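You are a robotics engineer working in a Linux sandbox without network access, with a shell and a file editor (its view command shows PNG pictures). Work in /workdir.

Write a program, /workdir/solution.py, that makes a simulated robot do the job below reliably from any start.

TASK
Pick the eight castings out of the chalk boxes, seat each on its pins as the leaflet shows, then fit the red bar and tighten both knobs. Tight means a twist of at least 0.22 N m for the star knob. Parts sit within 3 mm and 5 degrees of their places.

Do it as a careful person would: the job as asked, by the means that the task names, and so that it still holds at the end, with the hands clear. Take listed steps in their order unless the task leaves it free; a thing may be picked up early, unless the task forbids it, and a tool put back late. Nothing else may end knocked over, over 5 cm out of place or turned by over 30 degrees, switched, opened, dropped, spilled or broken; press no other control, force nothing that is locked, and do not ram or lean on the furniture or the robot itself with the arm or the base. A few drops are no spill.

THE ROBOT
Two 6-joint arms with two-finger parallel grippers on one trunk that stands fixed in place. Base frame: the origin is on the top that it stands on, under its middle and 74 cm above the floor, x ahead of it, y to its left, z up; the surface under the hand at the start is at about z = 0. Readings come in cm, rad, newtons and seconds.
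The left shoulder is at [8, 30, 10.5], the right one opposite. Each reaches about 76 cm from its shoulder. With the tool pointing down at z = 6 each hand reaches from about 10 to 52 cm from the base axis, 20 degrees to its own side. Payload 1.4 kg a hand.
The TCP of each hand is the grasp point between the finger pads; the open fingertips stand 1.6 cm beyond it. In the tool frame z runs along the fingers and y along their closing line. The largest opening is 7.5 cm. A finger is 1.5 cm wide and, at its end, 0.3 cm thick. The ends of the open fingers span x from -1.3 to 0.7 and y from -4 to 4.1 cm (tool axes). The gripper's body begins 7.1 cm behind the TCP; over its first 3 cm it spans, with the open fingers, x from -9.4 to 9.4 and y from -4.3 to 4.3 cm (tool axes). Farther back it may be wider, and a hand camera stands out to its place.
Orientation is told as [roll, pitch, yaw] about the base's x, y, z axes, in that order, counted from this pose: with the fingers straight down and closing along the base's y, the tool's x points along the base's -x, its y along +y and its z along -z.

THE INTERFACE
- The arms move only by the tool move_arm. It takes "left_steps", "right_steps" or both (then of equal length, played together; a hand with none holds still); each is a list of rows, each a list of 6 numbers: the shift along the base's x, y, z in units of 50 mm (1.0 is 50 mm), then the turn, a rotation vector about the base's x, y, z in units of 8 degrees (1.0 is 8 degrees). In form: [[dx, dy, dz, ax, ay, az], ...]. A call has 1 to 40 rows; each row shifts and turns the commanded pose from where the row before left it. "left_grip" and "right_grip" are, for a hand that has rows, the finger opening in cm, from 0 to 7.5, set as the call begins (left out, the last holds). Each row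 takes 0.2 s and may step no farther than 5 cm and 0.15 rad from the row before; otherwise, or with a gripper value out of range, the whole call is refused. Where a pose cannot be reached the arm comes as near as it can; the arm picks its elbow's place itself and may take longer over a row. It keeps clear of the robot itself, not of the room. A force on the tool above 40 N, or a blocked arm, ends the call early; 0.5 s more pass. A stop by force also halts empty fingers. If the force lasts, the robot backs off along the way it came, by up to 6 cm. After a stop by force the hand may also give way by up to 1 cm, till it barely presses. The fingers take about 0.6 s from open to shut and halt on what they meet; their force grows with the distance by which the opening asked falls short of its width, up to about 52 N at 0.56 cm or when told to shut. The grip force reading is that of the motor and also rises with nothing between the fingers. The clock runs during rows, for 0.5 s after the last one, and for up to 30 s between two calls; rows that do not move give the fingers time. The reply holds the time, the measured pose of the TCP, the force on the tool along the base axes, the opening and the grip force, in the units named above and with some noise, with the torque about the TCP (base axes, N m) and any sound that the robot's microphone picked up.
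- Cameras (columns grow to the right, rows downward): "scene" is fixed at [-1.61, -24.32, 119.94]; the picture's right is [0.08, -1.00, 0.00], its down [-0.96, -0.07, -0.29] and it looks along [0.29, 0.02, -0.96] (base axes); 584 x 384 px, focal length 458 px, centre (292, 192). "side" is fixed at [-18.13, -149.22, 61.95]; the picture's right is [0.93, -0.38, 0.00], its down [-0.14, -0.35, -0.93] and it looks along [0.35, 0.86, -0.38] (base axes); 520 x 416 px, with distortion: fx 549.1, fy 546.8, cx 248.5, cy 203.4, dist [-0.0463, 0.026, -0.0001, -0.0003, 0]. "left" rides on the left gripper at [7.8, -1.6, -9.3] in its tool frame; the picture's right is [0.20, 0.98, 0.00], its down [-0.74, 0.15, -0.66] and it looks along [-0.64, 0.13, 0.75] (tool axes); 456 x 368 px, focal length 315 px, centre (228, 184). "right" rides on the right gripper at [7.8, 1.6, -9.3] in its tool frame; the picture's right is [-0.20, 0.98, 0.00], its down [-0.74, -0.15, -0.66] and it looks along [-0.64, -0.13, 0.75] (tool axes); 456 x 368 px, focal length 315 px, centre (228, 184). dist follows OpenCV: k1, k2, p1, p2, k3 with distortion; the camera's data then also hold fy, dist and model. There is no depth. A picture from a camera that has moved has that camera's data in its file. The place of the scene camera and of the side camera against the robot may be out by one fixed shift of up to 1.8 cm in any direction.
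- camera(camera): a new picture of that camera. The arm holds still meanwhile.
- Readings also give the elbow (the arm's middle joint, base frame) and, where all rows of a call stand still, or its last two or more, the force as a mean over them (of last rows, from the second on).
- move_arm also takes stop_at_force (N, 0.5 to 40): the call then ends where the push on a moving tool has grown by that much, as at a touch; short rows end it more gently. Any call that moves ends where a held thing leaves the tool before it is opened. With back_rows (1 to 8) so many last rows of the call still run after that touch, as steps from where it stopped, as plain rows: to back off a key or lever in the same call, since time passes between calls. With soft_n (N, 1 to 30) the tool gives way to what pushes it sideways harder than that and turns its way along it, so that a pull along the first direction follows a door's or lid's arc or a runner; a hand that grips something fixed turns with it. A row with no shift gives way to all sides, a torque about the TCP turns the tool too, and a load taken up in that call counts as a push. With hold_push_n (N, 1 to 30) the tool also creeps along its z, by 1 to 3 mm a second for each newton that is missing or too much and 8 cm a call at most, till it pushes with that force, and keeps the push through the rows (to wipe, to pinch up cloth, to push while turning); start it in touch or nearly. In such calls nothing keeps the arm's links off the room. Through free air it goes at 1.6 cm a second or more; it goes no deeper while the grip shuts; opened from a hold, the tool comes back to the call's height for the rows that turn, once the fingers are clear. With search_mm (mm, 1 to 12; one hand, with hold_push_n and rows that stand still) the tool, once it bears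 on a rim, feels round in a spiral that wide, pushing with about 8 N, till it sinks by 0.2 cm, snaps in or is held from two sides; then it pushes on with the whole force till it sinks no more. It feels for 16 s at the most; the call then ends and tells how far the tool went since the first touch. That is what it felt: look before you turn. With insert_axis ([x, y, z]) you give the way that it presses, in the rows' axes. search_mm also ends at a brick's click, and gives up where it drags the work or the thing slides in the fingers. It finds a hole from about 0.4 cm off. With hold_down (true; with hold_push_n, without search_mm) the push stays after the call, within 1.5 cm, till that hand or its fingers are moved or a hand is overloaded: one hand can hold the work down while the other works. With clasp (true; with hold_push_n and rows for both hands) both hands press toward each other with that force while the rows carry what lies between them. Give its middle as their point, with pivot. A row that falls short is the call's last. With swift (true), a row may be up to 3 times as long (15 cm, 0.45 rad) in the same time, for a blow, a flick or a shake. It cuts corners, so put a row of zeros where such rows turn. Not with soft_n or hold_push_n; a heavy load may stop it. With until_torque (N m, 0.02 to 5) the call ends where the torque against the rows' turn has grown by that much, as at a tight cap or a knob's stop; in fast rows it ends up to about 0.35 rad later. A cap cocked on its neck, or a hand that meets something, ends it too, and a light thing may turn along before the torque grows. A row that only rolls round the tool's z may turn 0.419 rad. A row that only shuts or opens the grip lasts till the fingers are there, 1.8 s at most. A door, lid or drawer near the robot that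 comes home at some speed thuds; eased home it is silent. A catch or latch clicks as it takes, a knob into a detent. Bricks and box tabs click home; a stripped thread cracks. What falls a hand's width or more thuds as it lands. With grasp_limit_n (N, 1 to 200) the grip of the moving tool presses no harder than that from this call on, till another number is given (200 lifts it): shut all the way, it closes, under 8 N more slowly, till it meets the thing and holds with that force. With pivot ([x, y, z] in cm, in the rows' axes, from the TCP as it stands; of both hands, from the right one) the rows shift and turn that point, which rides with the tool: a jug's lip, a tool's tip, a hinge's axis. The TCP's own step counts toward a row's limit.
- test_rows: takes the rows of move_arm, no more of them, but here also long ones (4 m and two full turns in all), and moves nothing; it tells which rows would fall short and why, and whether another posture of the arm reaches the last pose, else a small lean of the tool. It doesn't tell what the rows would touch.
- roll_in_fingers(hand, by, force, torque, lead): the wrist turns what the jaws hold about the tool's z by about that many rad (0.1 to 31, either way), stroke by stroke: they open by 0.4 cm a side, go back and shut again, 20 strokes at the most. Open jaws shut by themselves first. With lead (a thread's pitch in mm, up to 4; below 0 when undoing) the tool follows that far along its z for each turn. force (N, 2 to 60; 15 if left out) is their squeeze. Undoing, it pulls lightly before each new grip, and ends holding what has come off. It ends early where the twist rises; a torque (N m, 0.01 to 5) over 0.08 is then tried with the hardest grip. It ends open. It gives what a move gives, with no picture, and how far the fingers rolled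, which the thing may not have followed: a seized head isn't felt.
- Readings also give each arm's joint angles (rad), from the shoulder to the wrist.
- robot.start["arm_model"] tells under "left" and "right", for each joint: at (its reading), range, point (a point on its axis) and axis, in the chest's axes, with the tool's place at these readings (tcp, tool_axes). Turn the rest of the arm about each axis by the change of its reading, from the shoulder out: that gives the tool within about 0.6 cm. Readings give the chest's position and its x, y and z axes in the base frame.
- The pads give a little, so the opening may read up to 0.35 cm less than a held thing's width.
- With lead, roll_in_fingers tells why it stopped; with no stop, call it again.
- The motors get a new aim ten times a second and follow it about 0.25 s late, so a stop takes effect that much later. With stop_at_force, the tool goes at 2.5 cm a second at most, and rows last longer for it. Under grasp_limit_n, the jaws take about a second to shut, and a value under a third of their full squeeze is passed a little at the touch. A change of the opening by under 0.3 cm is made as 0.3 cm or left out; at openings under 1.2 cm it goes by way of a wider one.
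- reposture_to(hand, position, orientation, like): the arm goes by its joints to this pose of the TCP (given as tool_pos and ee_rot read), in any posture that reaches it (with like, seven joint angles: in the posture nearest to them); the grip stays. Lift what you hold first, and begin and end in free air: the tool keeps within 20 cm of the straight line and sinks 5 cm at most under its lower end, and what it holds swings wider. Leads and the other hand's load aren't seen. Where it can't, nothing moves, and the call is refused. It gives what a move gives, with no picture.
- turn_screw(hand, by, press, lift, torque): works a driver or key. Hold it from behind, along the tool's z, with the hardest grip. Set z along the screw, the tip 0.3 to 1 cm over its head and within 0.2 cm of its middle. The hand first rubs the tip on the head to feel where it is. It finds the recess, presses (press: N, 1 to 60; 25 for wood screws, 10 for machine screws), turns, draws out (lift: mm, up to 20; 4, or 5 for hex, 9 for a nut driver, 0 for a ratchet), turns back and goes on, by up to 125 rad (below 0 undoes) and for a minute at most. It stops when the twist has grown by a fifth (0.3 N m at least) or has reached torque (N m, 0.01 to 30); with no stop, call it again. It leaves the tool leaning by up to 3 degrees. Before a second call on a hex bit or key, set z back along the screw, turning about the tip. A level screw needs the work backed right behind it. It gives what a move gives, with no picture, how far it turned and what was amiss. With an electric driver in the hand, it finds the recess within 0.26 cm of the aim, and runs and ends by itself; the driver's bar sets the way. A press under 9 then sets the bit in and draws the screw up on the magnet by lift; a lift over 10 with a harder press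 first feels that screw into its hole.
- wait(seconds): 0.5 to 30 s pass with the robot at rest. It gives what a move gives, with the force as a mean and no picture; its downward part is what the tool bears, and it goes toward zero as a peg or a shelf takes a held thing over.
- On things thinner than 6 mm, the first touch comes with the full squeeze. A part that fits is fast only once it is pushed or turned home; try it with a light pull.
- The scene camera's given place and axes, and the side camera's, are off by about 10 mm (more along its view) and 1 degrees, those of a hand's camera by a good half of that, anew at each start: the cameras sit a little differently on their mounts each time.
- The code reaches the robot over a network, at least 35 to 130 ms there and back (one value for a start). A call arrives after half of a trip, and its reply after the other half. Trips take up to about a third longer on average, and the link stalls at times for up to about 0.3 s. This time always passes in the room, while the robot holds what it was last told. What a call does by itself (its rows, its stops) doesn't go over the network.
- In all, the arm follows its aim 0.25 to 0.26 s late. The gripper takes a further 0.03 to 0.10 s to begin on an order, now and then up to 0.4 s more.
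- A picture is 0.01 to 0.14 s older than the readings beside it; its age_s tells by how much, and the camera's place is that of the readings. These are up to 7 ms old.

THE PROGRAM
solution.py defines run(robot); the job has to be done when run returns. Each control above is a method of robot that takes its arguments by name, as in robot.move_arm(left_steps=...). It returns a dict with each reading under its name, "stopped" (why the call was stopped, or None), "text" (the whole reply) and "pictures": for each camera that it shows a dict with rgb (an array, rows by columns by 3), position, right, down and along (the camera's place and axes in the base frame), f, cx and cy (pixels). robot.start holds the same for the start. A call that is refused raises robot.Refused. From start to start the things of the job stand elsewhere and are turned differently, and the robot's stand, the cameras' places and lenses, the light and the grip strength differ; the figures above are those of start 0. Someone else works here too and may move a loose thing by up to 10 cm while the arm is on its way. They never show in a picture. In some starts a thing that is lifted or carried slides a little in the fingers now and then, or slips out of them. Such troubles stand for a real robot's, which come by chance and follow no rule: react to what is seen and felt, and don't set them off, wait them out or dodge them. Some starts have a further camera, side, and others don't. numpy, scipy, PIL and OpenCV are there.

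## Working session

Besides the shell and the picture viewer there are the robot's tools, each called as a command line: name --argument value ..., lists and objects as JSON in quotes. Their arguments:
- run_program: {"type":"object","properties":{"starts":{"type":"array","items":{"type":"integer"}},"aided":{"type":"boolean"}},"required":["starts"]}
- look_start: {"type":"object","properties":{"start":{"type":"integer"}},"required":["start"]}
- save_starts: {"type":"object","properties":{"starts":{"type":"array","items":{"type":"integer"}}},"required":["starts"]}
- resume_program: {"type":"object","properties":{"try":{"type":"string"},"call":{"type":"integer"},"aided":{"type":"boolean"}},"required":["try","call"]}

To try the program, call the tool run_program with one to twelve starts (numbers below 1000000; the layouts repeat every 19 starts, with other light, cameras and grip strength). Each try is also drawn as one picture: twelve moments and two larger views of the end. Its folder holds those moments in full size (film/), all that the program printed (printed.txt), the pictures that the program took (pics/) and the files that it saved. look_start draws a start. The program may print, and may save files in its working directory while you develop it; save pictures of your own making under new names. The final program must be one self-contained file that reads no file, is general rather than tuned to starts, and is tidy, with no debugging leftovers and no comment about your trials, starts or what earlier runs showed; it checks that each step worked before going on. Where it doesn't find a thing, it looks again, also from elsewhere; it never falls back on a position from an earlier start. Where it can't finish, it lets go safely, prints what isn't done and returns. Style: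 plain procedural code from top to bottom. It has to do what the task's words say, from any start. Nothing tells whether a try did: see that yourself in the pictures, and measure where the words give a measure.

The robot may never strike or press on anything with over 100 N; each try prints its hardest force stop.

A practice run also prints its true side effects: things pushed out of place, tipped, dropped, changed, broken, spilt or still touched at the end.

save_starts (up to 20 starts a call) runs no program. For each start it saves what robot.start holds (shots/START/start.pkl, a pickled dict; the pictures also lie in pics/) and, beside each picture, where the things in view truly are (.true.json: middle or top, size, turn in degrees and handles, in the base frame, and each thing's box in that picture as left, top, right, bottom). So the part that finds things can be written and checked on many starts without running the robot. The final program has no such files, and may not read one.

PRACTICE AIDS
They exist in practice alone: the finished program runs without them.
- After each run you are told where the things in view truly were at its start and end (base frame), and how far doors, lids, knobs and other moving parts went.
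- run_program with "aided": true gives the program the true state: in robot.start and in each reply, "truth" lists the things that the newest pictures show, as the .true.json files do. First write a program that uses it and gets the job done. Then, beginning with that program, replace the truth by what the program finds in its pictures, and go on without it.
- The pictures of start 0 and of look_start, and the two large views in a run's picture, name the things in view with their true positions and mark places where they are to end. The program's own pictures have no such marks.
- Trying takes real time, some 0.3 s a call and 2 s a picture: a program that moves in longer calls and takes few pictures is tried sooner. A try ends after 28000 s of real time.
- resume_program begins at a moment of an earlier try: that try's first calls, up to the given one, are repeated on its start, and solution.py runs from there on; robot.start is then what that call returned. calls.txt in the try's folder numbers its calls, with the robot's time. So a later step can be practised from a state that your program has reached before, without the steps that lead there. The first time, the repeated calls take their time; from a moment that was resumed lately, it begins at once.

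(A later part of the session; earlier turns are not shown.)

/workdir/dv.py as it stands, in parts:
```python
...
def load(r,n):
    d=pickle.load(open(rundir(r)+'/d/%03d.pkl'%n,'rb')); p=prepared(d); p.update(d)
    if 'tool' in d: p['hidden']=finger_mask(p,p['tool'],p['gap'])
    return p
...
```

run_program --starts '[278,279,280,281,282,283,284,285,286,287,288,289]'

```text
start 278: the program ran to its end; ended at 1461 s after 609 calls; force stops 0; side effects: none; picture: runs/025_start278/film.png
truly, at the start (base frame, cm): left-hand steering arm middle [49.6, -16.2, 1.0], turned -56.0 degrees; right-hand hub carrier middle [17.0, 43.7, 1.0], turned -55.0 degrees; drop link middle [23.9, 62.8, 1.0], turned -92.0 degrees; right-hand caliper bracket middle [12.6, 9.0, 1.0], turned 172.0 degrees; left-hand caliper bracket middle [40.8, 54.3, 1.0], turned -38.0 degrees; wishbone middle [50.0, -1.5, 1.0], turned 175.0 degrees; right-hand steering arm middle [6.1, 59.7, 1.0], turned -163.0 degrees; left-hand hub carrier middle [16.3, -19.7, 1.0], turned -141.0 degrees; keeper bar middle [49.4, 24.0, 1.2], turned -99.0 degrees; star knob middle [55.4, 55.4, 1.4], turned 172.0 degrees; star knob middle [25.1, -3.6, 1.4], turned 104.0 degrees; tape measure middle [68.5, -31.0, 3.3], turned -60.0 degrees
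truly, at the end (base frame, cm): left-hand steering arm middle [37.7, 35.8, 2.8], turned -90.0 degrees; right-hand hub carrier middle [37.6, 28.6, 2.8], turned -90.0 degrees; drop link middle [37.7, 21.4, 2.8], turned -90.0 degrees; right-hand caliper bracket middle [37.7, 14.2, 2.8], turned -90.0 degrees; left-hand caliper bracket middle [26.2, 35.8, 2.8], turned 90.0 degrees; wishbone middle [26.7, 28.6, 2.8], turned 90.0 degrees; right-hand steering arm middle [26.4, 21.4, 2.8], turned 90.0 degrees; left-hand hub carrier middle [26.4, 14.2, 2.8], turned 90.0 degrees; keeper bar middle [32.0, 25.0, 5.0], turned -90.0 degrees; star knob middle [32.0, 40.8, 6.0], turned 59.0 degrees; star knob middle [32.0, 9.2, 6.0], turned -180.0 degrees
Done: castings seated, bar fitted, both knobs tight.

start 279: the program ran to its end; ended at 1235 s after 554 calls; force stops 0; side effects: none; picture: runs/025_start279/film.png
truly, at the start (base frame, cm): left-hand steering arm middle [46.0, -26.4, 1.0], turned 28.0 degrees; right-hand hub carrier middle [18.9, 40.3, 1.0], turned 177.0 degrees; drop link middle [31.4, 65.1, 1.0], turned 108.0 degrees; right-hand caliper bracket middle [35.3, -8.7, 1.0], turned 2.0 degrees; left-hand caliper bracket middle [47.8, 40.9, 1.0], turned 49.0 degrees; wishbone middle [15.2, -15.8, 1.0], turned -138.0 degrees; right-hand steering arm middle [10.8, 53.9, 1.0], turned 62.0 degrees; left-hand hub carrier middle [27.2, -33.7, 1.0], turned -24.0 degrees; keeper bar middle [48.3, 14.8, 1.2], turned -91.0 degrees; star knob middle [29.1, 39.9, 1.4], turned -80.0 degrees; star knob middle [27.9, -23.5, 1.4], turned 90.0 degrees; pin jig leaflet middle [63.8, 11.5, 13.3], turned -85.0 degrees; tape measure middle [68.5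, -41.0, 3.3], turned -60.0 degrees
truly, at the end (base frame, cm): left-hand steering arm middle [37.6, 25.8, 2.8], turned -90.0 degrees; right-hand hub carrier middle [37.6, 18.6, 2.8], turned -90.0 degrees; drop link middle [37.7, 11.4, 2.8], turned -90.0 degrees; right-hand caliper bracket middle [37.7, 4.2, 2.8], turned -90.0 degrees; left-hand caliper bracket middle [26.3, 25.8, 2.8], turned 90.0 degrees; wishbone middle [26.6, 18.6, 2.8], turned 90.0 degrees; right-hand steering arm middle [26.4, 11.4, 2.8], turned 90.0 degrees; left-hand hub carrier middle [26.4, 4.3, 2.8], turned 90.0 degrees; keeper bar middle [32.0, 14.9, 5.0], turned -90.0 degrees; star knob middle [32.0, 30.8, 6.0], turned -89.0 degrees; star knob middle [32.0, -0.8, 6.0], turned 74.0 degrees
Done: castings seated, bar fitted, both knobs tight.

start 280: the program ran to its end; ended at 832 s after 368 calls; force stops 0; side effects: none; picture: runs/025_start280/film.png
truly, at the start (base frame, cm): left-hand steering arm middle [39.2, -69.1, 1.0], turned 42.0 degrees; right-hand hub carrier middle [27.4, -4.8, 1.0], turned -85.0 degrees; drop link middle [41.2, 15.8, 1.0], turned -170.0 degrees; right-hand caliper bracket middle [16.2, -36.1, 1.0], turned 6.0 degrees; left-hand caliper bracket middle [11.4, -6.3, 1.0], turned -24.0 degrees; wishbone middle [44.2, -52.9, 1.0], turned -63.0 degrees; right-hand steering arm middle [19.8, 8.1, 1.0], turned -54.0 degrees; left-hand hub carrier middle [24.1, -60.8, 1.0], turned 83.0 degrees; keeper bar middle [49.4, -25.9, 1.2], turned -98.0 degrees; star knob middle [42.3, -0.5, 1.4], turned -8.0 degrees; star knob middle [27.5, -47.8, 1.4], turned 127.0 degrees; calculator middle [66.5, 31.0, 1.0], turned -102.0 degrees
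truly, at the end (base frame, cm): left-hand steering arm middle [37.7, -14.2, 2.8], turned -90.0 degrees; right-hand hub carrier middle [37.6, -21.4, 2.8], turned -91.0 degrees; drop link middle [37.7, -28.6, 2.8], turned -90.0 degrees; right-hand caliper bracket middle [13.3, -35.8, 1.0], turned -14.0 degrees; left-hand caliper bracket middle [26.3, -14.2, 2.8], turned 90.0 degrees; wishbone middle [26.7, -21.4, 2.8], turned 90.0 degrees; right-hand steering arm middle [26.4, -28.6, 2.8], turned 90.0 degrees; left-hand hub carrier middle [26.4, -35.8, 2.8], turned 90.0 degrees; keeper bar middle [49.4, -25.9, 1.2], turned -98.0 degrees; star knob middle [42.3, -0.5, 1.4], turned -8.0 degrees; star knob middle [27.5, -47.8, 1.4], turned 127.0 degrees
Not done: far caliper bracket, red bar, left knob, right knob

start 281: the program ran to its end; ended at 1336 s after 609 calls; force stops 0; side effects: none; picture: runs/025_start281/film.png
truly, at the start (base frame, cm): left-hand steering arm middle [41.1, -33.1, 1.0], turned 175.0 degrees; right-hand hub carrier middle [13.6, 14.5, 1.0], turned 129.0 degrees; drop link middle [56.2, 28.3, 1.0], turned -74.0 degrees; right-hand caliper bracket middle [21.4, -31.4, 1.0], turned 100.0 degrees; left-hand caliper bracket middle [40.8, 23.7, 1.0], turned 48.0 degrees; wishbone middle [25.0, -47.3, 1.0], turned 99.0 degrees; right-hand steering arm middle [27.7, 26.1, 1.0], turned -37.0 degrees; left-hand hub carrier middle [53.4, -47.8, 1.0], turned -72.0 degrees; keeper bar middle [50.2, -8.3, 1.2], turned 88.0 degrees; star knob middle [41.3, 14.3, 1.4], turned 39.0 degrees; star knob middle [62.5, -33.8, 1.4], turned 11.0 degrees; calculator middle [66.5, 51.0, 1.0], turned -102.0 degrees; pin jig leaflet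 middle [65.6, -8.0, 13.3], turned -88.0 degrees
truly, at the end (base frame, cm): left-hand steering arm middle [37.6, 5.8, 2.8], turned -90.0 degrees; right-hand hub carrier middle [37.7, -1.4, 2.8], turned -90.0 degrees; drop link middle [37.7, -8.6, 2.8], turned -90.0 degrees; right-hand caliper bracket middle [37.7, -15.8, 2.8], turned -90.0 degrees; left-hand caliper bracket middle [26.3, 5.8, 2.8], turned 90.0 degrees; wishbone middle [26.7, -1.4, 2.8], turned 90.0 degrees; right-hand steering arm middle [26.4, -8.6, 2.8], turned 90.0 degrees; left-hand hub carrier middle [26.4, -15.8, 2.8], turned 90.0 degrees; keeper bar middle [32.0, -4.9, 5.0], turned 90.0 degrees; star knob middle [32.0, 10.8, 6.0], turned 44.0 degrees; star knob middle [32.0, -20.8, 6.0], turned -76.0 degrees
Done: castings seated, bar fitted, both knobs tight.

start 282: the program ran to its end; ended at 1293 s after 551 calls; force stops 0; side effects: none; picture: runs/025_start282/film.png
truly, at the start (base frame, cm): left-hand steering arm middle [37.1, -23.8, 1.0], turned -163.0 degrees; right-hand hub carrier middle [15.4, 48.1, 1.0], turned 25.0 degrees; drop link middle [1.1, 47.8, 1.0], turned 96.0 degrees; right-hand caliper bracket middle [13.2, -0.2, 1.0], turned -92.0 degrees; left-hand caliper bracket middle [31.9, 59.2, 1.0], turned -49.0 degrees; wishbone middle [22.0, -28.9, 1.0], turned 56.0 degrees; right-hand steering arm middle [16.8, 70.6, 1.0], turned 109.0 degrees; left-hand hub carrier middle [22.6, -14.9, 1.0], turned -71.0 degrees; keeper bar middle [45.7, 26.4, 1.2], turned -92.0 degrees; star knob middle [35.3, 40.8, 1.4], turned -147.0 degrees; star knob middle [42.3, -11.2, 1.4], turned 101.0 degrees; pin jig leaflet middle [61.2, 19.4, 13.3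], turned -93.0 degrees; tape measure middle [63.5, -36.0, 3.3], turned -60.0 degrees
truly, at the end (base frame, cm): left-hand steering arm middle [32.6, 30.8, 2.8], turned -90.0 degrees; right-hand hub carrier middle [32.6, 23.6, 2.8], turned -90.0 degrees; drop link middle [32.7, 16.4, 2.8], turned -90.0 degrees; right-hand caliper bracket middle [32.7, 9.2, 2.8], turned -90.0 degrees; left-hand caliper bracket middle [21.3, 30.8, 2.8], turned 90.0 degrees; wishbone middle [21.6, 23.6, 2.8], turned 90.0 degrees; right-hand steering arm middle [21.3, 16.4, 2.8], turned 90.0 degrees; left-hand hub carrier middle [21.4, 9.2, 2.8], turned 90.0 degrees; keeper bar middle [27.0, 20.1, 5.0], turned -90.0 degrees; star knob middle [27.0, 35.8, 6.0], turned -76.0 degrees; star knob middle [27.0, 4.2, 6.0], turned 166.0 degrees
Done: castings seated, bar fitted, both knobs tight.

start 283: the program ran to its end; ended at 1453 s after 661 calls; force stops 0; side effects: none; picture: runs/025_start283/film.png
truly, at the start (base frame, cm): left-hand steering arm middle [40.6, -13.8, 1.0], turned -111.0 degrees; right-hand hub carrier middle [25.0, 57.9, 1.0], turned -168.0 degrees; drop link middle [-0.8, 51.1, 1.0], turned 26.0 degrees; right-hand caliper bracket middle [14.4, 5.5, 1.0], turned -159.0 degrees; left-hand caliper bracket middle [51.4, 57.7, 1.0], turned -74.0 degrees; wishbone middle [36.5, 3.5, 1.0], turned -64.0 degrees; right-hand steering arm middle [29.7, 78.2, 1.0], turned -55.0 degrees; left-hand hub carrier middle [20.3, -9.7, 1.0], turned -49.0 degrees; keeper bar middle [43.5, 29.6, 1.2], turned -90.0 degrees; star knob middle [39.9, 58.1, 1.4], turned 138.0 degrees; star knob middle [51.8, 2.5, 1.4], turned 167.0 degrees; pin jig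 leaflet middle [60.9, 29.6, 13.3], turned -93.0 degrees; tape measure middle [63.5, -26.0, 3.3], turned -60.0 degrees
truly, at the end (base frame, cm): left-hand steering arm middle [32.7, 40.8, 2.8], turned -90.0 degrees; right-hand hub carrier middle [32.6, 33.5, 2.8], turned -90.0 degrees; drop link middle [32.7, 26.4, 2.8], turned -90.0 degrees; right-hand caliper bracket middle [32.7, 19.2, 2.8], turned -90.0 degrees; left-hand caliper bracket middle [21.3, 40.8, 2.8], turned 90.0 degrees; wishbone middle [21.6, 33.6, 2.8], turned 90.0 degrees; right-hand steering arm middle [21.4, 26.4, 2.8], turned 90.0 degrees; left-hand hub carrier middle [21.4, 19.2, 2.8], turned 90.0 degrees; keeper bar middle [27.1, 30.0, 5.0], turned -90.0 degrees; star knob middle [27.0, 45.8, 6.0], turned -167.0 degrees; star knob middle [27.0, 14.2, 6.0], turned 120.0 degrees
Done: castings seated, bar fitted, both knobs tight.

start 284: the program ran to its end; ended at 1190 s after 516 calls; force stops 0; side effects: none; picture: runs/025_start284/film.png
truly, at the start (base frame, cm): left-hand steering arm middle [26.5, -55.3, 1.0], turned 108.0 degrees; right-hand hub carrier middle [13.3, 0.3, 1.0], turned 42.0 degrees; drop link middle [40.3, 17.6, 1.0], turned 11.0 degrees; right-hand caliper bracket middle [30.5, -38.5, 1.0], turned -58.0 degrees; left-hand caliper bracket middle [21.9, 19.2, 1.0], turned -92.0 degrees; wishbone middle [45.0, -39.8, 1.0], turned 90.0 degrees; right-hand steering arm middle [29.6, 35.1, 1.0], turned -77.0 degrees; left-hand hub carrier middle [15.8, -42.7, 1.0], turned -94.0 degrees; keeper bar middle [48.3, -9.0, 1.2], turned -92.0 degrees; star knob middle [33.2, 14.3, 1.4], turned -107.0 degrees; star knob middle [56.4, -49.6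, 1.4], turned 143.0 degrees; pin jig leaflet middle [65.5, -17.2, 13.3], turned -87.0 degrees; calculator middle [66.5, 41.0, 1.0], turned -102.0 degrees
truly, at the end (base frame, cm): left-hand steering arm middle [37.7, -4.2, 2.8], turned -90.0 degrees; right-hand hub carrier middle [37.6, -11.4, 2.8], turned -90.0 degrees; drop link middle [37.7, -18.6, 2.8], turned -90.0 degrees; right-hand caliper bracket middle [37.7, -25.9, 2.8], turned -90.0 degrees; left-hand caliper bracket middle [26.3, -4.2, 2.8], turned 90.0 degrees; wishbone middle [26.7, -11.4, 2.8], turned 90.0 degrees; right-hand steering arm middle [26.4, -18.6, 2.8], turned 90.0 degrees; left-hand hub carrier middle [26.4, -25.8, 2.8], turned 90.0 degrees; keeper bar middle [32.0, -14.9, 5.0], turned -90.0 degrees; star knob middle [32.0, 0.8, 6.0], turned 115.0 degrees; star knob middle [32.0, -30.8, 6.0], turned -151.0 degrees
Done: castings seated, bar fitted, both knobs tight.

start 285: the program ran to its end; ended at 1289 s after 573 calls; force stops 0; side effects: none; picture: runs/025_start285/film.png
truly, at the start (base frame, cm): left-hand steering arm middle [35.5, -70.9, 1.0], turned -126.0 degrees; right-hand hub carrier middle [8.8, -13.2, 1.0], turned -136.0 degrees; drop link middle [29.6, 23.8, 1.0], turned -66.0 degrees; right-hand caliper bracket middle [13.3, -53.4, 1.0], turned 97.0 degrees; left-hand caliper bracket middle [32.9, 2.0, 1.0], turned -108.0 degrees; wishbone middle [45.4, -49.8, 1.0], turned 66.0 degrees; right-hand steering arm middle [11.7, 15.3, 1.0], turned -167.0 degrees; left-hand hub carrier middle [50.8, -72.1, 1.0], turned -7.0 degrees; keeper bar middle [50.5, -19.4, 1.2], turned -90.0 degrees; star knob middle [50.0, 12.3, 1.4], turned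 14.0 degrees; star knob middle [63.4, -58.9, 1.4], turned 2.0 degrees; calculator middle [66.5, 31.0, 1.0], turned -102.0 degrees
truly, at the end (base frame, cm): left-hand steering arm middle [37.7, -14.2, 2.8], turned -90.0 degrees; right-hand hub carrier middle [37.6, -21.5, 2.8], turned -90.0 degrees; drop link middle [37.7, -28.6, 2.8], turned -90.0 degrees; right-hand caliper bracket middle [37.7, -35.8, 2.8], turned -90.0 degrees; left-hand caliper bracket middle [26.3, -14.2, 2.8], turned 90.0 degrees; wishbone middle [26.6, -21.4, 2.8], turned 90.0 degrees; right-hand steering arm middle [26.3, -28.6, 2.8], turned 90.0 degrees; left-hand hub carrier middle [26.4, -35.8, 2.8], turned 90.0 degrees; keeper bar middle [32.0, -25.0, 5.0], turned -90.0 degrees; star knob middle [32.0, -9.2, 6.0], turned -109.0 degrees; star knob middle [32.0, -40.8, 6.0], turned 0.0 degrees
Done: castings seated, bar fitted, both knobs tight.

start 286: the program ran to its end; ended at 1234 s after 550 calls; force stops 0; side effects: none; picture: runs/025_start286/film.png
truly, at the start (base frame, cm): left-hand steering arm middle [26.4, -60.5, 1.0], turned 120.0 degrees; right-hand hub carrier middle [13.1, -13.8, 1.0], turned -16.0 degrees; drop link middle [47.5, 15.2, 1.0], turned 165.0 degrees; right-hand caliper bracket middle [17.0, -47.1, 1.0], turned 106.0 degrees; left-hand caliper bracket middle [45.1, -1.8, 1.0], turned 72.0 degrees; wishbone middle [54.3, -50.2, 1.0], turned -71.0 degrees; right-hand steering arm middle [9.0, 10.3, 1.0], turned 0.0 degrees; left-hand hub carrier middle [7.7, -63.1, 1.0], turned -151.0 degrees; keeper bar middle [47.9, -26.5, 1.2], turned -93.0 degrees; star knob middle [37.8, 7.0, 1.4], turned 147.0 degrees; star knob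 middle [46.4, -68.8, 1.4], turned 44.0 degrees; pin jig leaflet middle [65.0, -19.0, 13.3], turned -91.0 degrees; calculator middle [66.5, 31.0, 1.0], turned -102.0 degrees
truly, at the end (base frame, cm): left-hand steering arm middle [37.7, -14.2, 2.8], turned -90.0 degrees; right-hand hub carrier middle [37.6, -21.4, 2.8], turned -90.0 degrees; drop link middle [37.7, -28.6, 2.8], turned -90.0 degrees; right-hand caliper bracket middle [37.7, -35.8, 2.8], turned -90.0 degrees; left-hand caliper bracket middle [26.3, -14.2, 2.8], turned 90.0 degrees; wishbone middle [26.7, -21.4, 2.8], turned 90.0 degrees; right-hand steering arm middle [26.4, -28.6, 2.8], turned 90.0 degrees; left-hand hub carrier middle [26.4, -35.8, 2.8], turned 90.0 degrees; keeper bar middle [32.0, -25.0, 5.0], turned -90.0 degrees; star knob middle [32.0, -9.2, 6.0], turned 118.0 degrees; star knob middle [32.0, -40.8, 6.0], turned 60.0 degrees
Done: castings seated, bar fitted, both knobs tight.

start 287: the program ran to its end; ended at 1348 s after 570 calls; force stops 0; side effects: none; picture: runs/025_start287/film.png
truly, at the start (base frame, cm): left-hand steering arm middle [44.0, -63.0, 1.0], turned 89.0 degrees; right-hand hub carrier middle [4.7, -12.2, 1.0], turned 85.0 degrees; drop link middle [49.4, 16.4, 1.0], turned -91.0 degrees; right-hand caliper bracket middle [8.4, -62.0, 1.0], turned 105.0 degrees; left-hand caliper bracket middle [31.8, 4.1, 1.0], turned 34.0 degrees; wishbone middle [31.2, -62.6, 1.0], turned -173.0 degrees; right-hand steering arm middle [16.3, 11.1, 1.0], turned 66.0 degrees; left-hand hub carrier middle [29.9, -49.2, 1.0], turned -12.0 degrees; keeper bar middle [48.7, -32.6, 1.2], turned -90.0 degrees; star knob middle [60.9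, 2.9, 1.4], turned 85.0 degrees; star knob middle [52.9, -56.5, 1.4], turned 111.0 degrees; calculator middle [66.5, 31.0, 1.0], turned -102.0 degrees
truly, at the end (base frame, cm): left-hand steering arm middle [37.7, -14.2, 2.8], turned -90.0 degrees; right-hand hub carrier middle [37.6, -21.4, 2.8], turned -90.0 degrees; drop link middle [37.7, -28.6, 2.8], turned -90.0 degrees; right-hand caliper bracket middle [37.7, -35.8, 2.8], turned -90.0 degrees; left-hand caliper bracket middle [26.3, -14.2, 2.8], turned 90.0 degrees; wishbone middle [26.7, -21.4, 2.8], turned 90.0 degrees; right-hand steering arm middle [26.4, -28.6, 2.8], turned 90.0 degrees; left-hand hub carrier middle [26.4, -35.8, 2.8], turned 90.0 degrees; keeper bar middle [32.0, -25.1, 5.0], turned 90.0 degrees; star knob middle [32.0, -9.2, 6.0], turned 56.0 degrees; star knob middle [32.0, -40.8, 6.0], turned -121.0 degrees
Done: castings seated, bar fitted, both knobs tight.

start 288: the program ran to its end; ended at 1321 s after 582 calls; force stops 0; side effects: none; picture: runs/025_start288/film.png
truly, at the start (base frame, cm): left-hand steering arm middle [57.3, -21.1, 1.0], turned -175.0 degrees; right-hand hub carrier middle [9.7, 11.4, 1.0], turned -149.0 degrees; drop link middle [47.5, 49.7, 1.0], turned 154.0 degrees; right-hand caliper bracket middle [17.5, -13.2, 1.0], turned -105.0 degrees; left-hand caliper bracket middle [32.6, 39.1, 1.0], turned -64.0 degrees; wishbone middle [46.8, -28.8, 1.0], turned 161.0 degrees; right-hand steering arm middle [22.9, 60.3, 1.0], turned 21.0 degrees; left-hand hub carrier middle [35.5, -15.5, 1.0], turned 138.0 degrees; keeper bar middle [48.9, 16.1, 1.2], turned -85.0 degrees; star knob middle [37.4, 54.6, 1.4], turned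 3.0 degrees; star knob middle [47.1, -7.4, 1.4], turned 49.0 degrees; pin jig leaflet middle [64.6, 12.6, 13.3], turned -92.0 degrees; tape measure middle [68.5, -46.0, 3.3], turned -60.0 degrees
truly, at the end (base frame, cm): left-hand steering arm middle [37.7, 20.8, 2.8], turned -90.0 degrees; right-hand hub carrier middle [37.6, 13.6, 2.8], turned -90.0 degrees; drop link middle [37.7, 6.4, 2.8], turned -90.0 degrees; right-hand caliper bracket middle [37.7, -0.8, 2.8], turned -90.0 degrees; left-hand caliper bracket middle [26.3, 20.8, 2.8], turned 90.0 degrees; wishbone middle [26.7, 13.6, 2.8], turned 90.0 degrees; right-hand steering arm middle [26.4, 6.4, 2.8], turned 90.0 degrees; left-hand hub carrier middle [26.4, -0.8, 2.8], turned 90.0 degrees; keeper bar middle [32.0, 10.1, 5.0], turned 90.0 degrees; star knob middle [32.0, 25.8, 6.0], turned 13.0 degrees; star knob middle [32.0, -5.8, 6.0], turned 76.0 degrees
Done: castings seated, bar fitted, both knobs tight.

start 289: the program ran to its end; ended at 1222 s after 511 calls; force stops 0; side effects: none; picture: runs/025_start289/film.png
truly, at the start (base frame, cm): left-hand steering arm middle [27.4, -43.0, 1.0], turned 166.0 degrees; right-hand hub carrier middle [14.3, 14.9, 1.0], turned 26.0 degrees; drop link middle [32.4, 48.3, 1.0], turned 177.0 degrees; right-hand caliper bracket middle [37.7, -28.9, 1.0], turned 68.0 degrees; left-hand caliper bracket middle [37.6, 18.7, 1.0], turned -46.0 degrees; wishbone middle [38.0, -38.6, 1.0], turned 96.0 degrees; right-hand steering arm middle [21.5, 42.4, 1.0], turned 131.0 degrees; left-hand hub carrier middle [14.6, -47.1, 1.0], turned -141.0 degrees; keeper bar middle [49.4, -3.3, 1.2], turned -91.0 degrees; star knob middle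 [40.1, 38.6, 1.4], turned 107.0 degrees; star knob middle [52.4, -30.3, 1.4], turned -66.0 degrees; calculator middle [66.5, 51.0, 1.0], turned -102.0 degrees; pin jig leaflet middle [64.7, -0.4, 13.3], turned -91.0 degrees; tape measure middle [68.5, -61.0, 3.3], turned -60.0 degrees
truly, at the end (base frame, cm): left-hand steering arm middle [37.7, 5.8, 2.8], turned -90.0 degrees; right-hand hub carrier middle [37.6, -1.4, 2.8], turned -90.0 degrees; drop link middle [37.7, -8.6, 2.8], turned -90.0 degrees; right-hand caliper bracket middle [37.7, -15.8, 2.8], turned -90.0 degrees; left-hand caliper bracket middle [26.3, 5.8, 2.8], turned 90.0 degrees; wishbone middle [26.7, -1.4, 2.8], turned 90.0 degrees; right-hand steering arm middle [26.4, -8.6, 2.8], turned 90.0 degrees; keeper bar middle [32.1, -5.0, 5.0], turned -90.0 degrees; star knob middle [32.0, 10.8, 6.0], turned 54.0 degrees; star knob middle [32.0, -20.8, 6.0], turned 165.0 degrees
Done: castings seated, bar fitted, both knobs tight.
```

View /workdir/runs/025_start280/film.png

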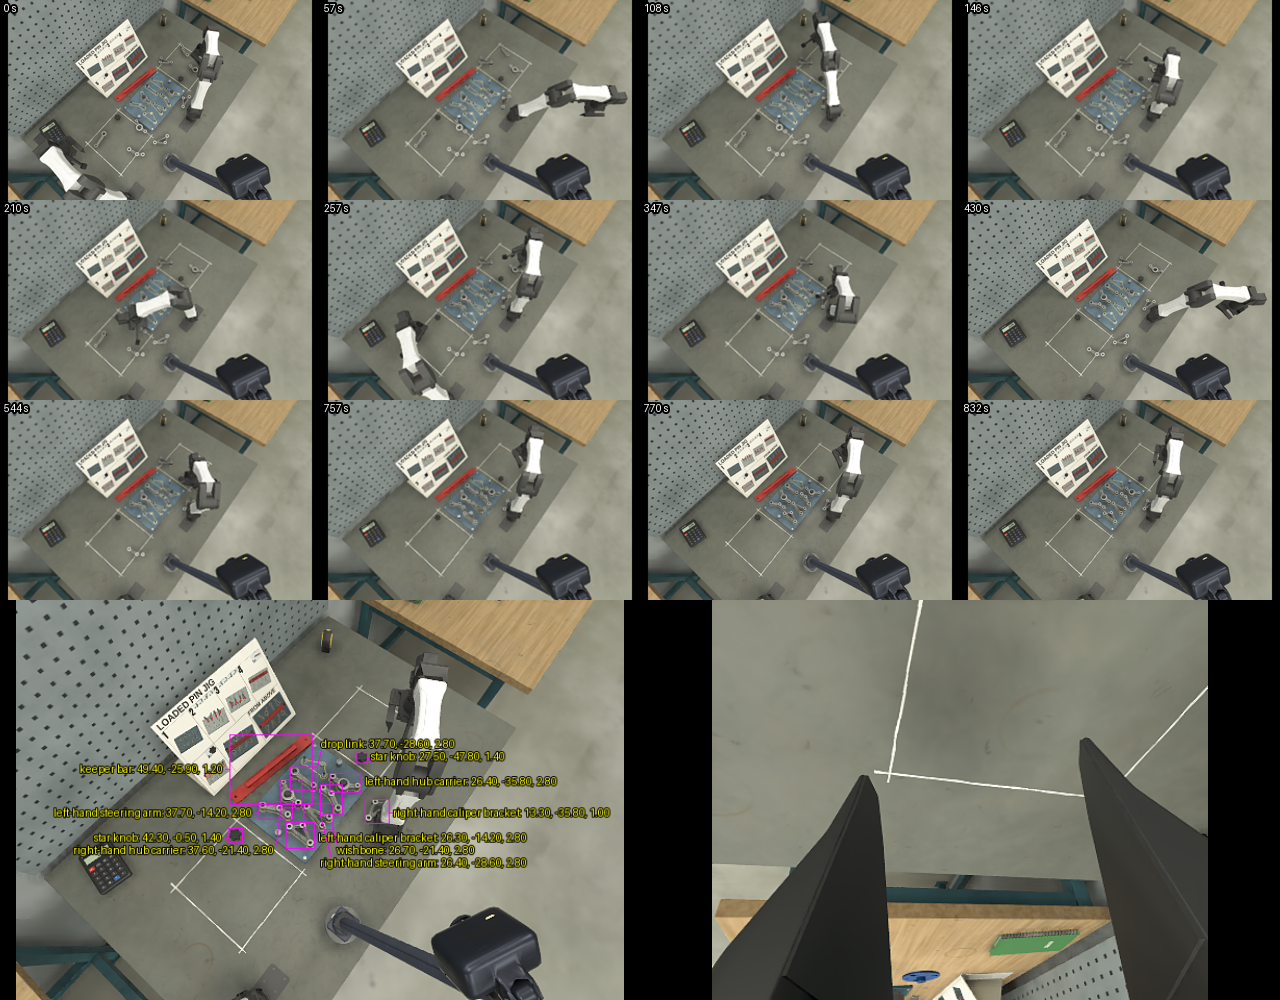

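View /workdir/runs/025_start289/film.png

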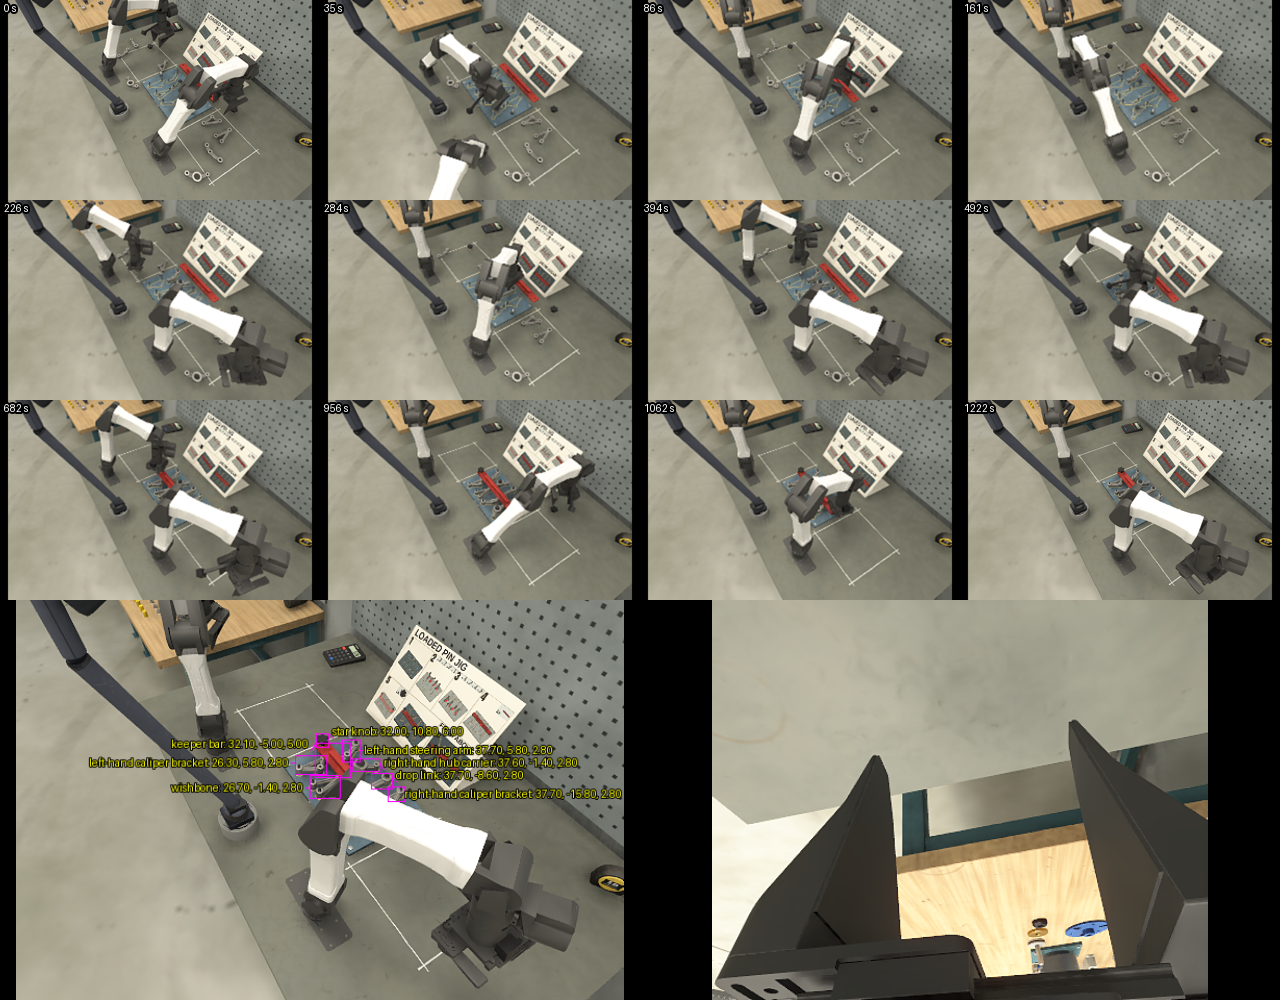

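```bash
cd /workdir; cp solution.py sol_v25.py; rm -rf src_025; cp -r src src_025; head -5 runs/025_start280/calls.txt | cut -c1-200; ls runs/025_start280/pics | wc -l; ls runs/025_start280/pics | tr '\n' ' ' | cut -c1-2500
```

```text
1 4.0 s move_arm
2 6.9 s move_arm
3 13.0 s move_arm
4 17.0 s move_arm
5 17.1 s camera
232
000_left.json 000_left.png 000_right.json 000_right.png 000_scene.json 000_scene.png 000_side.json 000_side.png 007_scene.json 007_scene.png 011_left.json 011_left.png 014_left.json 014_left.png 016_left.json 016_left.png 021_right.json 021_right.png 023_right.json 023_right.png 026_right.json 026_right.png 028_right.json 028_right.png 031_right.json 031_right.png 034_right.json 034_right.png 035_scene.json 035_scene.png 037_right.json 037_right.png 041_right.json 041_right.png 050_right.json 050_right.png 059_right.json 059_right.png 061_right.json 061_right.png 063_right.json 063_right.png 071_right.json 071_right.png 075_right.json 075_right.png 077_right.json 077_right.png 085_right.json 085_right.png 089_left.json 089_left.png 093_right.json 093_right.png 096_right.json 096_right.png 103_right.json 103_right.png 107_right.json 107_right.png 110_right.json 110_right.png 118_right.json 118_right.png 121_left.json 121_left.png 122_scene.json 122_scene.png 124_left.json 124_left.png 127_left.json 127_left.png 134_left.json 134_left.png 142_right.json 142_right.png 144_right.json 144_right.png 147_right.json 147_right.png 153_right.json 153_right.png 156_right.json 156_right.png 164_right.json 164_right.png 170_left.json 170_left.png 171_scene.json 171_scene.png 174_right.json 174_right.png 176_right.json 176_right.png 190_right.json 190_right.png 192_right.json 192_right.png 194_right.json 194_right.png 196_right.json 196_right.png 199_right.json 199_right.png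 201_right.json 201_right.png 203_right.json 203_right.png 205_right.json 205_right.png 208_right.json 208_right.png 213_scene.json 213_scene.png 216_scene.json 216_scene.png 219_scene.json 219_scene.png 221_right.json 221_right.png 223_right.json 223_right.png 225_right.json 225_right.png 227_right.json 227_right.png 229_right.json 229_right.png 232_right.json 232_right.png 234_right.json 234_right.png 236_right.json 236_right.png 241_left.json 241_left.png 244_right.json 244_right.png 245_scene.json 245_scene.png 247_right.json 247_right.png 250_right.json 250_right.png 256_right.json 256_right.png 264_right.json 264_right.png 266_right.json 266_right.png 268_right.json 268_right.png 276_right.json 276_right.png 280_right.json 280_right.png 282_right.json 282_right.png 289_right.json 289_right.png 291_right.json 291_right.png 293_right.json 293_right.png 295_right.json 295_right.png 303_right.json 303_right.png 307_right.json 307_right.png 309_right.json 309_right.png 316_right.json 316_right.png 3
```

```bash
cd /workdir; sed -n 168,240p runs/025_start280/calls.txt | grep -v "camera$" | cut -c1-160 | head -60; python - <<'E'
import cv2,glob,numpy as np
fs=sorted(glob.glob('runs/025_start280/pics/*.png'))
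sel=[f for f in fs if 170<=int(f.split('/')[-1][:3])<=236 or int(f.split('/')[-1][:3])>=335]
ims=[]
for f in sel[:36]:
    im=cv2.resize(cv2.imread(f),(266,214)); cv2.putText(im,f.split('/')[-1][:-4],(3,14),0,.5,(0,255,255),1); ims.append(im)
while len(ims)%6: ims.append(np.zeros_like(ims[0]))
cv2.imwrite('v/a.png',np.vstack([np.hstack(ims[i:i+6]) for i in range(0,len(ims),6)]))
fs=sorted(glob.glob('runs/025_start289/pics/*right.png'))[-3:]
cv2.imwrite('v/b.png',np.hstack([cv2.imread(f) for f in fs]))
E
```

```text
168 391.3 s move_arm
170 394.6 s move_arm
172 398.1 s move_arm
174 401.3 s move_arm
176 417.9 s move_arm
178 422.5 s move_arm
179 423.2 s reposture_to
180 424.0 s move_arm
181 430.0 s move_arm
183 435.7 s move_arm
184 439.7 s move_arm
186 445.4 s move_arm
187 449.8 s move_arm
189 457.2 s move_arm
191 460.1 s move_arm
193 463.1 s move_arm
195 465.8 s move_arm
197 470.9 s move_arm
199 474.8 s move_arm
201 478.4 s move_arm
203 481.7 s move_arm
205 485.6 s move_arm
206 494.2 s move_arm
207 500.2 s move_arm
209 508.3 s move_arm
210 513.9 s move_arm
213 517.9 s move_arm
215 519.8 s move_arm
216 521.2 s move_arm
218 522.3 s move_arm
219 524.1 s move_arm
220 525.5 s move_arm
221 527.7 s move_arm
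222 536.1 s move_arm
224 538.6 s move_arm
225 540.3 s move_arm
226 541.3 s move_arm
227 543.7 s move_arm
228 545.0 s move_arm
229 553.4 s move_arm
231 556.3 s move_arm
233 558.3 s move_arm
235 559.4 s move_arm
236 561.2 s move_arm
237 562.6 s move_arm
238 564.0 s move_arm
239 566.3 s move_arm
240 573.2 s move_arm
```

View /workdir/v/a.png

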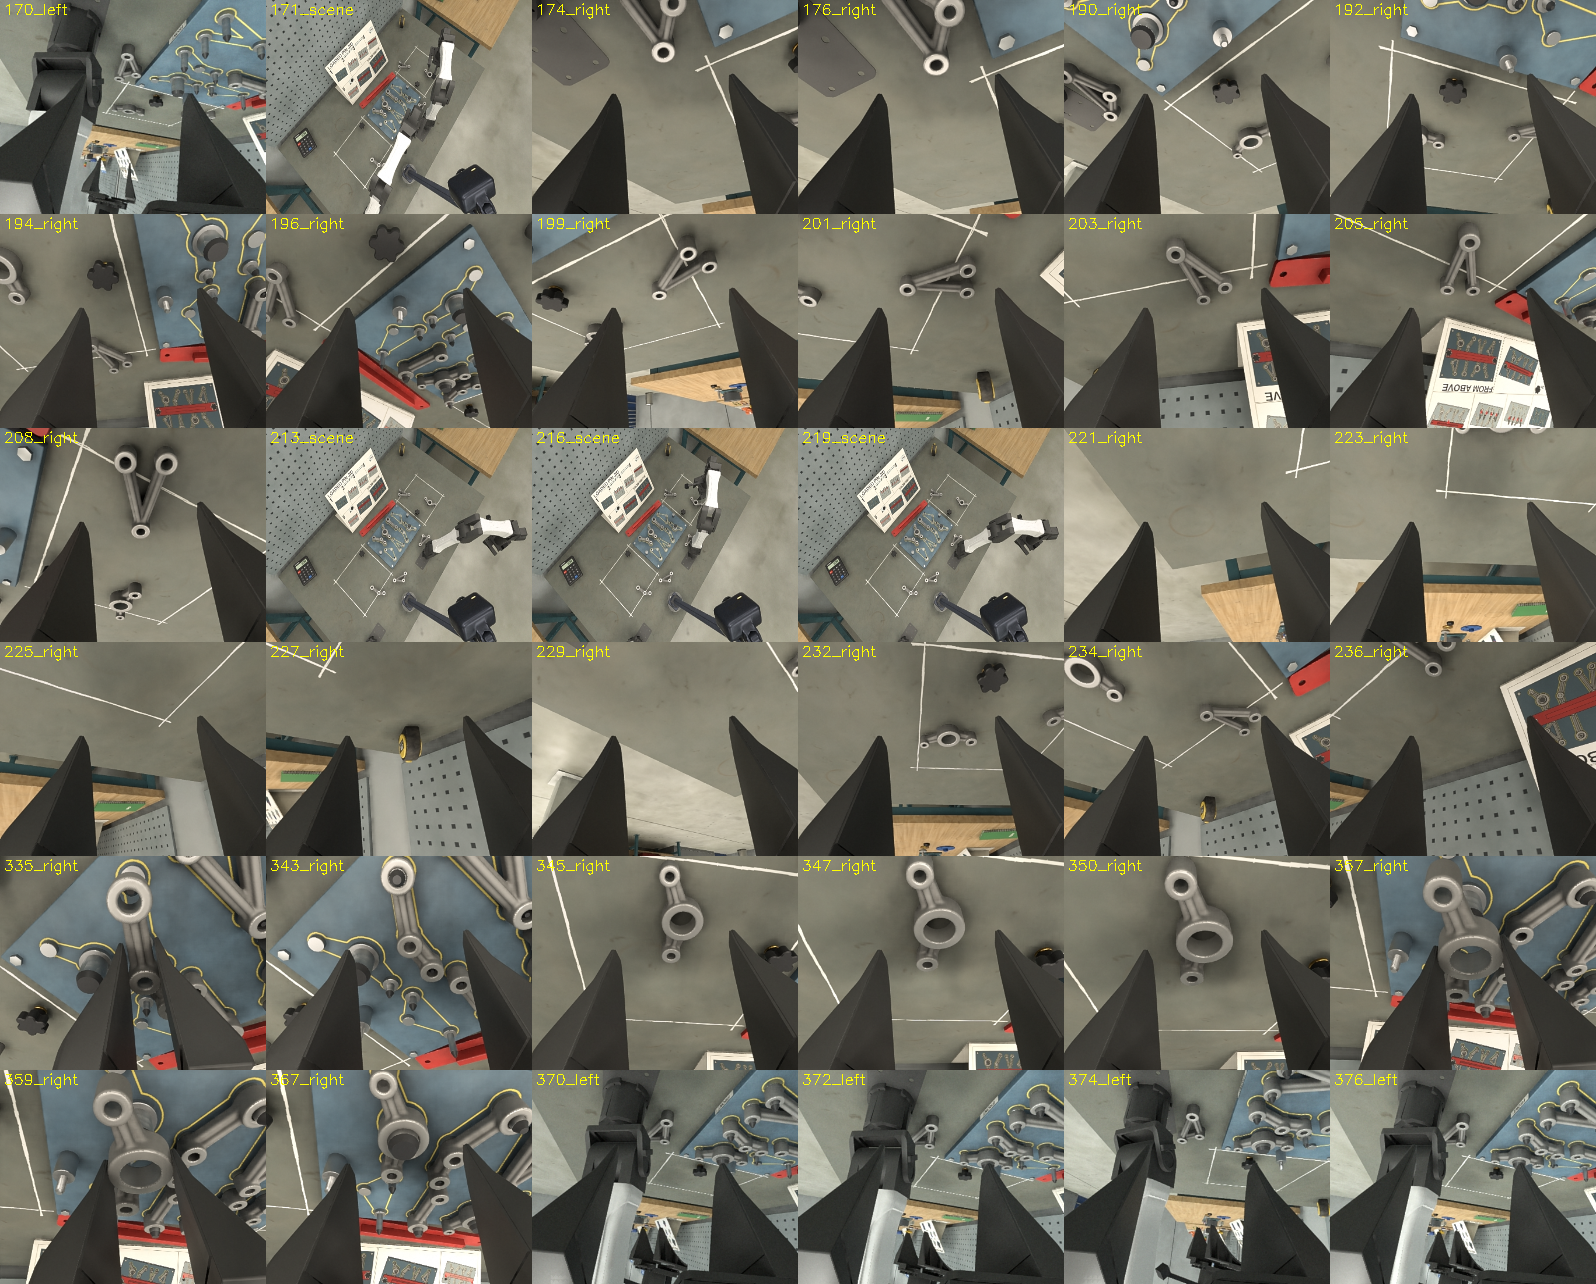

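View /workdir/v/b.png

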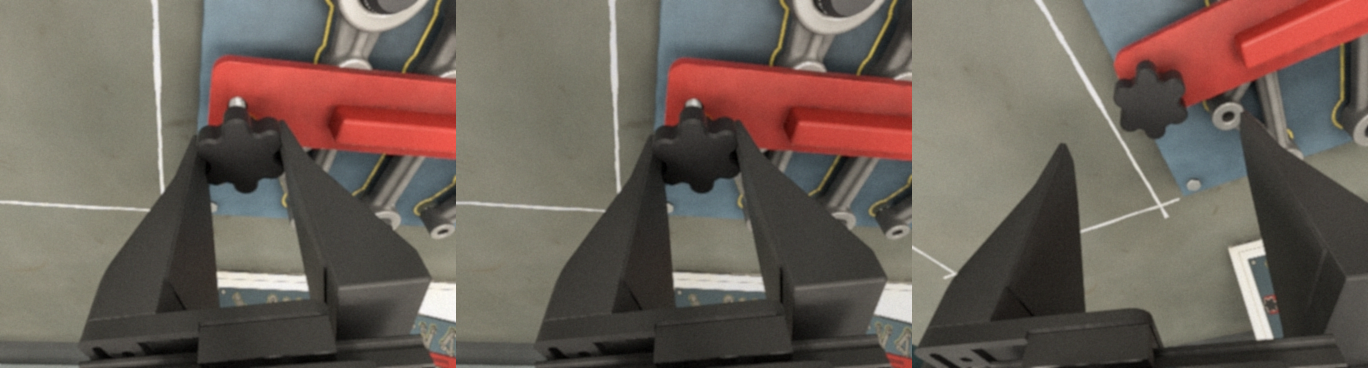

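```bash
cd /workdir; python - <<'E'
import glob,json
calls=[l.split() for l in open('runs/025_start280/calls.txt')]
cams=[c for c in calls if c[3]=='camera']
fs=sorted(f for f in glob.glob('runs/025_start280/pics/*.json') if not f.split('/')[-1].startswith('000'))
m={c[0]:f for c,f in zip(cams,fs)}
print(len(cams),len(fs))
for c in calls:
    if 140<=int(c[0])<=182:
        f=m.get(c[0]); 
        print(' '.join(c), f and f.split('/')[-1], f and [round(x,1) for x in json.load(open(f))['position']] or '')
E
ls runs/025_start280 runs/025_start280/film; cat runs/025_start280/printed.txt
```

```text
112 112
140 317.3 s move_arm None 
141 326.0 s move_arm None 
142 328.3 s move_arm None 
143 328.4 s camera 170_left.json [9.1, -6.5, 20.2]
144 329.1 s camera 171_scene.json [4.5, 11.2, 110.6]
145 336.6 s move_arm None 
146 340.2 s move_arm None 
147 340.2 s camera 174_right.json [18.5, -32.2, 16.8]
148 342.3 s move_arm None 
149 342.3 s camera 176_right.json [17.8, -32.1, 14.5]
150 343.4 s move_arm None 
151 345.8 s move_arm None 
152 346.8 s move_arm None 
153 349.0 s move_arm None 
154 353.6 s move_arm None 
155 354.6 s move_arm None 
156 357.0 s move_arm None 
157 358.7 s move_arm None 
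158 363.9 s move_arm None 
159 364.7 s reposture_to None 
160 365.5 s move_arm None 
161 365.6 s camera 190_right.json [34.6, -33.5, 23.3]
162 368.7 s move_arm None 
163 368.8 s camera 192_right.json [23.1, -32.4, 22.9]
164 372.0 s move_arm None 
165 372.1 s camera 194_right.json [16.2, -41.8, 23.8]
166 375.2 s move_arm None 
167 375.3 s camera 196_right.json [20.9, -52.5, 24.6]
168 391.3 s move_arm None 
169 391.4 s camera 199_right.json [49.6, -34.3, 18.5]
170 394.6 s move_arm None 
171 394.7 s camera 201_right.json [37.3, -38.0, 20.7]
172 398.1 s move_arm None 
173 398.1 s camera 203_right.json [28.7, -50.6, 21.7]
174 401.3 s move_arm None 
175 401.4 s camera 205_right.json [30.1, -63.9, 19.4]
176 417.9 s move_arm None 
177 417.9 s camera 208_right.json [52.5, -47.0, 18.7]
178 422.5 s move_arm None 
179 423.2 s reposture_to None 
180 424.0 s move_arm None 
181 430.0 s move_arm None 
182 430.1 s camera 213_scene.json [4.5, 11.2, 110.6]
runs/025_start280:
calls.txt
film
film.png
pics
printed.txt
solution.py

runs/025_start280/film:
00_0s.png
01_57s.png
02_108s.png
03_146s.png
04_210s.png
05_257s.png
06_347s.png
07_430s.png
08_544s.png
09_757s.png
10_770s.png
11_832s.png
Not done: far caliper bracket, red bar, left knob, right knob
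```

```bash
cd /workdir; cat t_plan.py | head -50; cat t_onjig.py | head -40; ls runs/024_start166/d | grep job | head -20
```

```text
import sol
from sol import *
import pickle,time,truth,sys
from t_app import TN
from vis import save,grid
np.set_printoptions(precision=2,suppress=True,linewidth=170)
sol.note_bare_table=lambda *a:None; sol.scene_picture=lambda job:None
M={n:casting_model(n) for n in NESTS}; M['red bar']=bar_model(); M['left knob']=knob_model('left knob',1); M['right knob']=knob_model('right knob',-1)
JY={0:(32,-25),1:(31,-26),2:(31,-25),3:(32,9),4:(32,-5),5:(27,20),6:(27,-9),7:(32,5),8:(31,-15),9:(32,25),10:(32.3,-25),11:(27,14),12:(32,25),13:(32,19),14:(32,-25),15:(32,-5),16:(27,21),17:(27,29),18:(32,-16)}
JIG=jig_model()
def setup(s):
    T=truth.things(s); job=dict(models=M,belief=np.zeros(29),places={},leaflet=None); job['jig seen']=True; job["jig"]=JIG
    p=prepared(pickle.load(open(f'shots/{s}/start.pkl','rb'))['pictures']['scene'])
    job['belief'][:4]=*JY[s],0,1.2
    job['leaflet']=np.array([[JY[s][0]+24,JY[s][1]-21],[JY[s][0]+24,JY[s][1]+21]],float)
    l=spot_leaflet(p,jig_of(job['belief']))
    if l is not None and norm(l[0]-l[1])>36: job['leaflet']=l
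    job['bare']=np.zeros(MAP[1],bool); job['bare'][140:380,200:640]=True
    for n in NESTS:
        x=[t for t in T if t['name']==TN[n]]
        if not x: continue
        b=M[n]['bosses']; mid=((b[:,:2]+b[:,2:3]).max(0)+(b[:,:2]-b[:,2:3]).min(0))/2
        job['places'][n]=flat(*x[0]['centre'][:2],(x[0]['yaw']+90)*DEG)@shift(*-mid)
    x=[t for t in T if 'bar' in t['name']][0]; job['places']['red bar']=flat(*x['centre'][:2],x['yaw']*DEG)
    for n,x in zip(('right knob','left knob'),sorted([t for t in T if 'knob' in t['name']],key=lambda t:t['centre'][1])): job['places'][n]=flat(*x['centre'][:2],x['yaw']*DEG)
    return job
for s in ([int(a) for a in sys.argv[1:]] or range(19)) if __name__=='__main__' else []:
    job=setup(s); out=[]; t=time.time()
    for n in M:
        if n not in job['places']: out.append('?'); continue
        o=''
        for k in range(4):
            p=plan_move(job,n)
            if p is None: o+='FAIL(%s %s)'%(n,job['places'][n][:2,3]); break
            g=p['grip']; o+=p['side'][0].upper()+'%d/%.1f'%(M[n]['leans'][g]/DEG,abs(M[n]['costs'][g]-(abs(M[n]['leans'][g]-6*DEG)/.35)**2))
            room=[leeway(job,p['side'],(U@M[n]['grips'][g])[None])[0] for U in (job['places'][n],p['spot'] if p['spot'] is not None else jig_of(job['belief'])@M[n]['nest']@turn(z=p['turn']))]
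            if min(room)<0.01: o+='!%.3f,%.3f'%tuple(room)
            if p['spot'] is None: break
            job['places'][n]=p['spot']; o+='>'
        out.append(o); job['places'][n]=jig_of(job['belief'])@M[n]['nest']
    print(s,round(time.time()-t),' '.join(out),flush=True)
# coverage of plan_righting for things lying on the jig
import sys,time
from t_loc import *
import sol
def real_cases():
    for run,n in (('20_113',19),('20_114',25),('20_122',59)):
        c=case(run,n); job,pics=setup2(c); job['places'][c['name']]=c['T']; yield run,job,c['name']
def show(job,name):
    plans=[p for p in (plan_righting(job,s,name,[]) for s in SIDES) if p]
    if not plans: return None
    r=min(plans,key=lambda p:p['cost']); g=r['grip']
    return '%s at %s close %s w %.1f cost %.1f stand %d'%(r['side'],g[:3,3]+.8*g[:3,2],g[:3,1],r['width'],r['cost'],tilt_of(r['stand'])/DEG)
def synth(count,seed=0):
    rng=np.random.default_rng(seed); base=[j for _,j,_ in real_cases()]; names=list(NESTS)+['left knob']
    for i in range(count):
        job=dict(base[i%3]); k=rng.integers(9); name=names[k]; m=job['models'][name]; jig=jig_of(job['belief'])
        done=names[:k]+(['red bar'] if k==8 else [])
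        job['places']={n:T for n,T in job['places'].items() if n not in done and n!=name and beside_jig(job,T)}
        job['places'].update({n:jig@job['models'][n]['nest'] for n in done})
        h=np.zeros(MAP[1],np.float32); raise_map(h,apply(jig,job['jig']['relief']))
        for n,T in job['places'].items(): raise_map(h,apply(T,job['models'][n]['relief']))
        kind=rng.choice(['flat','flat','tilt','over'])
        best=None
        for _ in range(400):
            T=jig@m['nest']@flat(rng.normal()*4,rng.normal()*4,rng.normal()*.8)
            if beside_jig(job,T): continue
            if kind=='over': T=T@turn(x=np.pi)
            if kind=='tilt':
                # settle: the tilt that brings the middle lowest
                Ts=np.array([T@turn(x*DEG,y*DEG) for x,y in grid_of((40,8),(24,4))])
                rise=-clearance(h,Ts,m['relief'][::7]); mid=apply_each(Ts,m['relief'].mean(0)[None])[:,0,2]+rise
                T=shift(z=rise[mid.argmin()])@Ts[mid.argmin()]
                if tilt_of(T)>6*DEG: best=T;break
            else:
                T=shift(z=-clearance(h,T[None],m['relief'][::3])[0])@T
                if apply(T,m['hull'])[:,2].min()<1.3 or k==8: best=T;break
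        if best is None: continue
        job['places'][name]=shift(z=-.15)@best
        yield kind,job,name
if __name__=='__main__':
job_105.pkl
job_146.pkl
job_191.pkl
job_21.pkl
job_215.pkl
job_242.pkl
job_264.pkl
job_286.pkl
job_328.pkl
job_456.pkl
job_61.pkl
job_696.pkl
```

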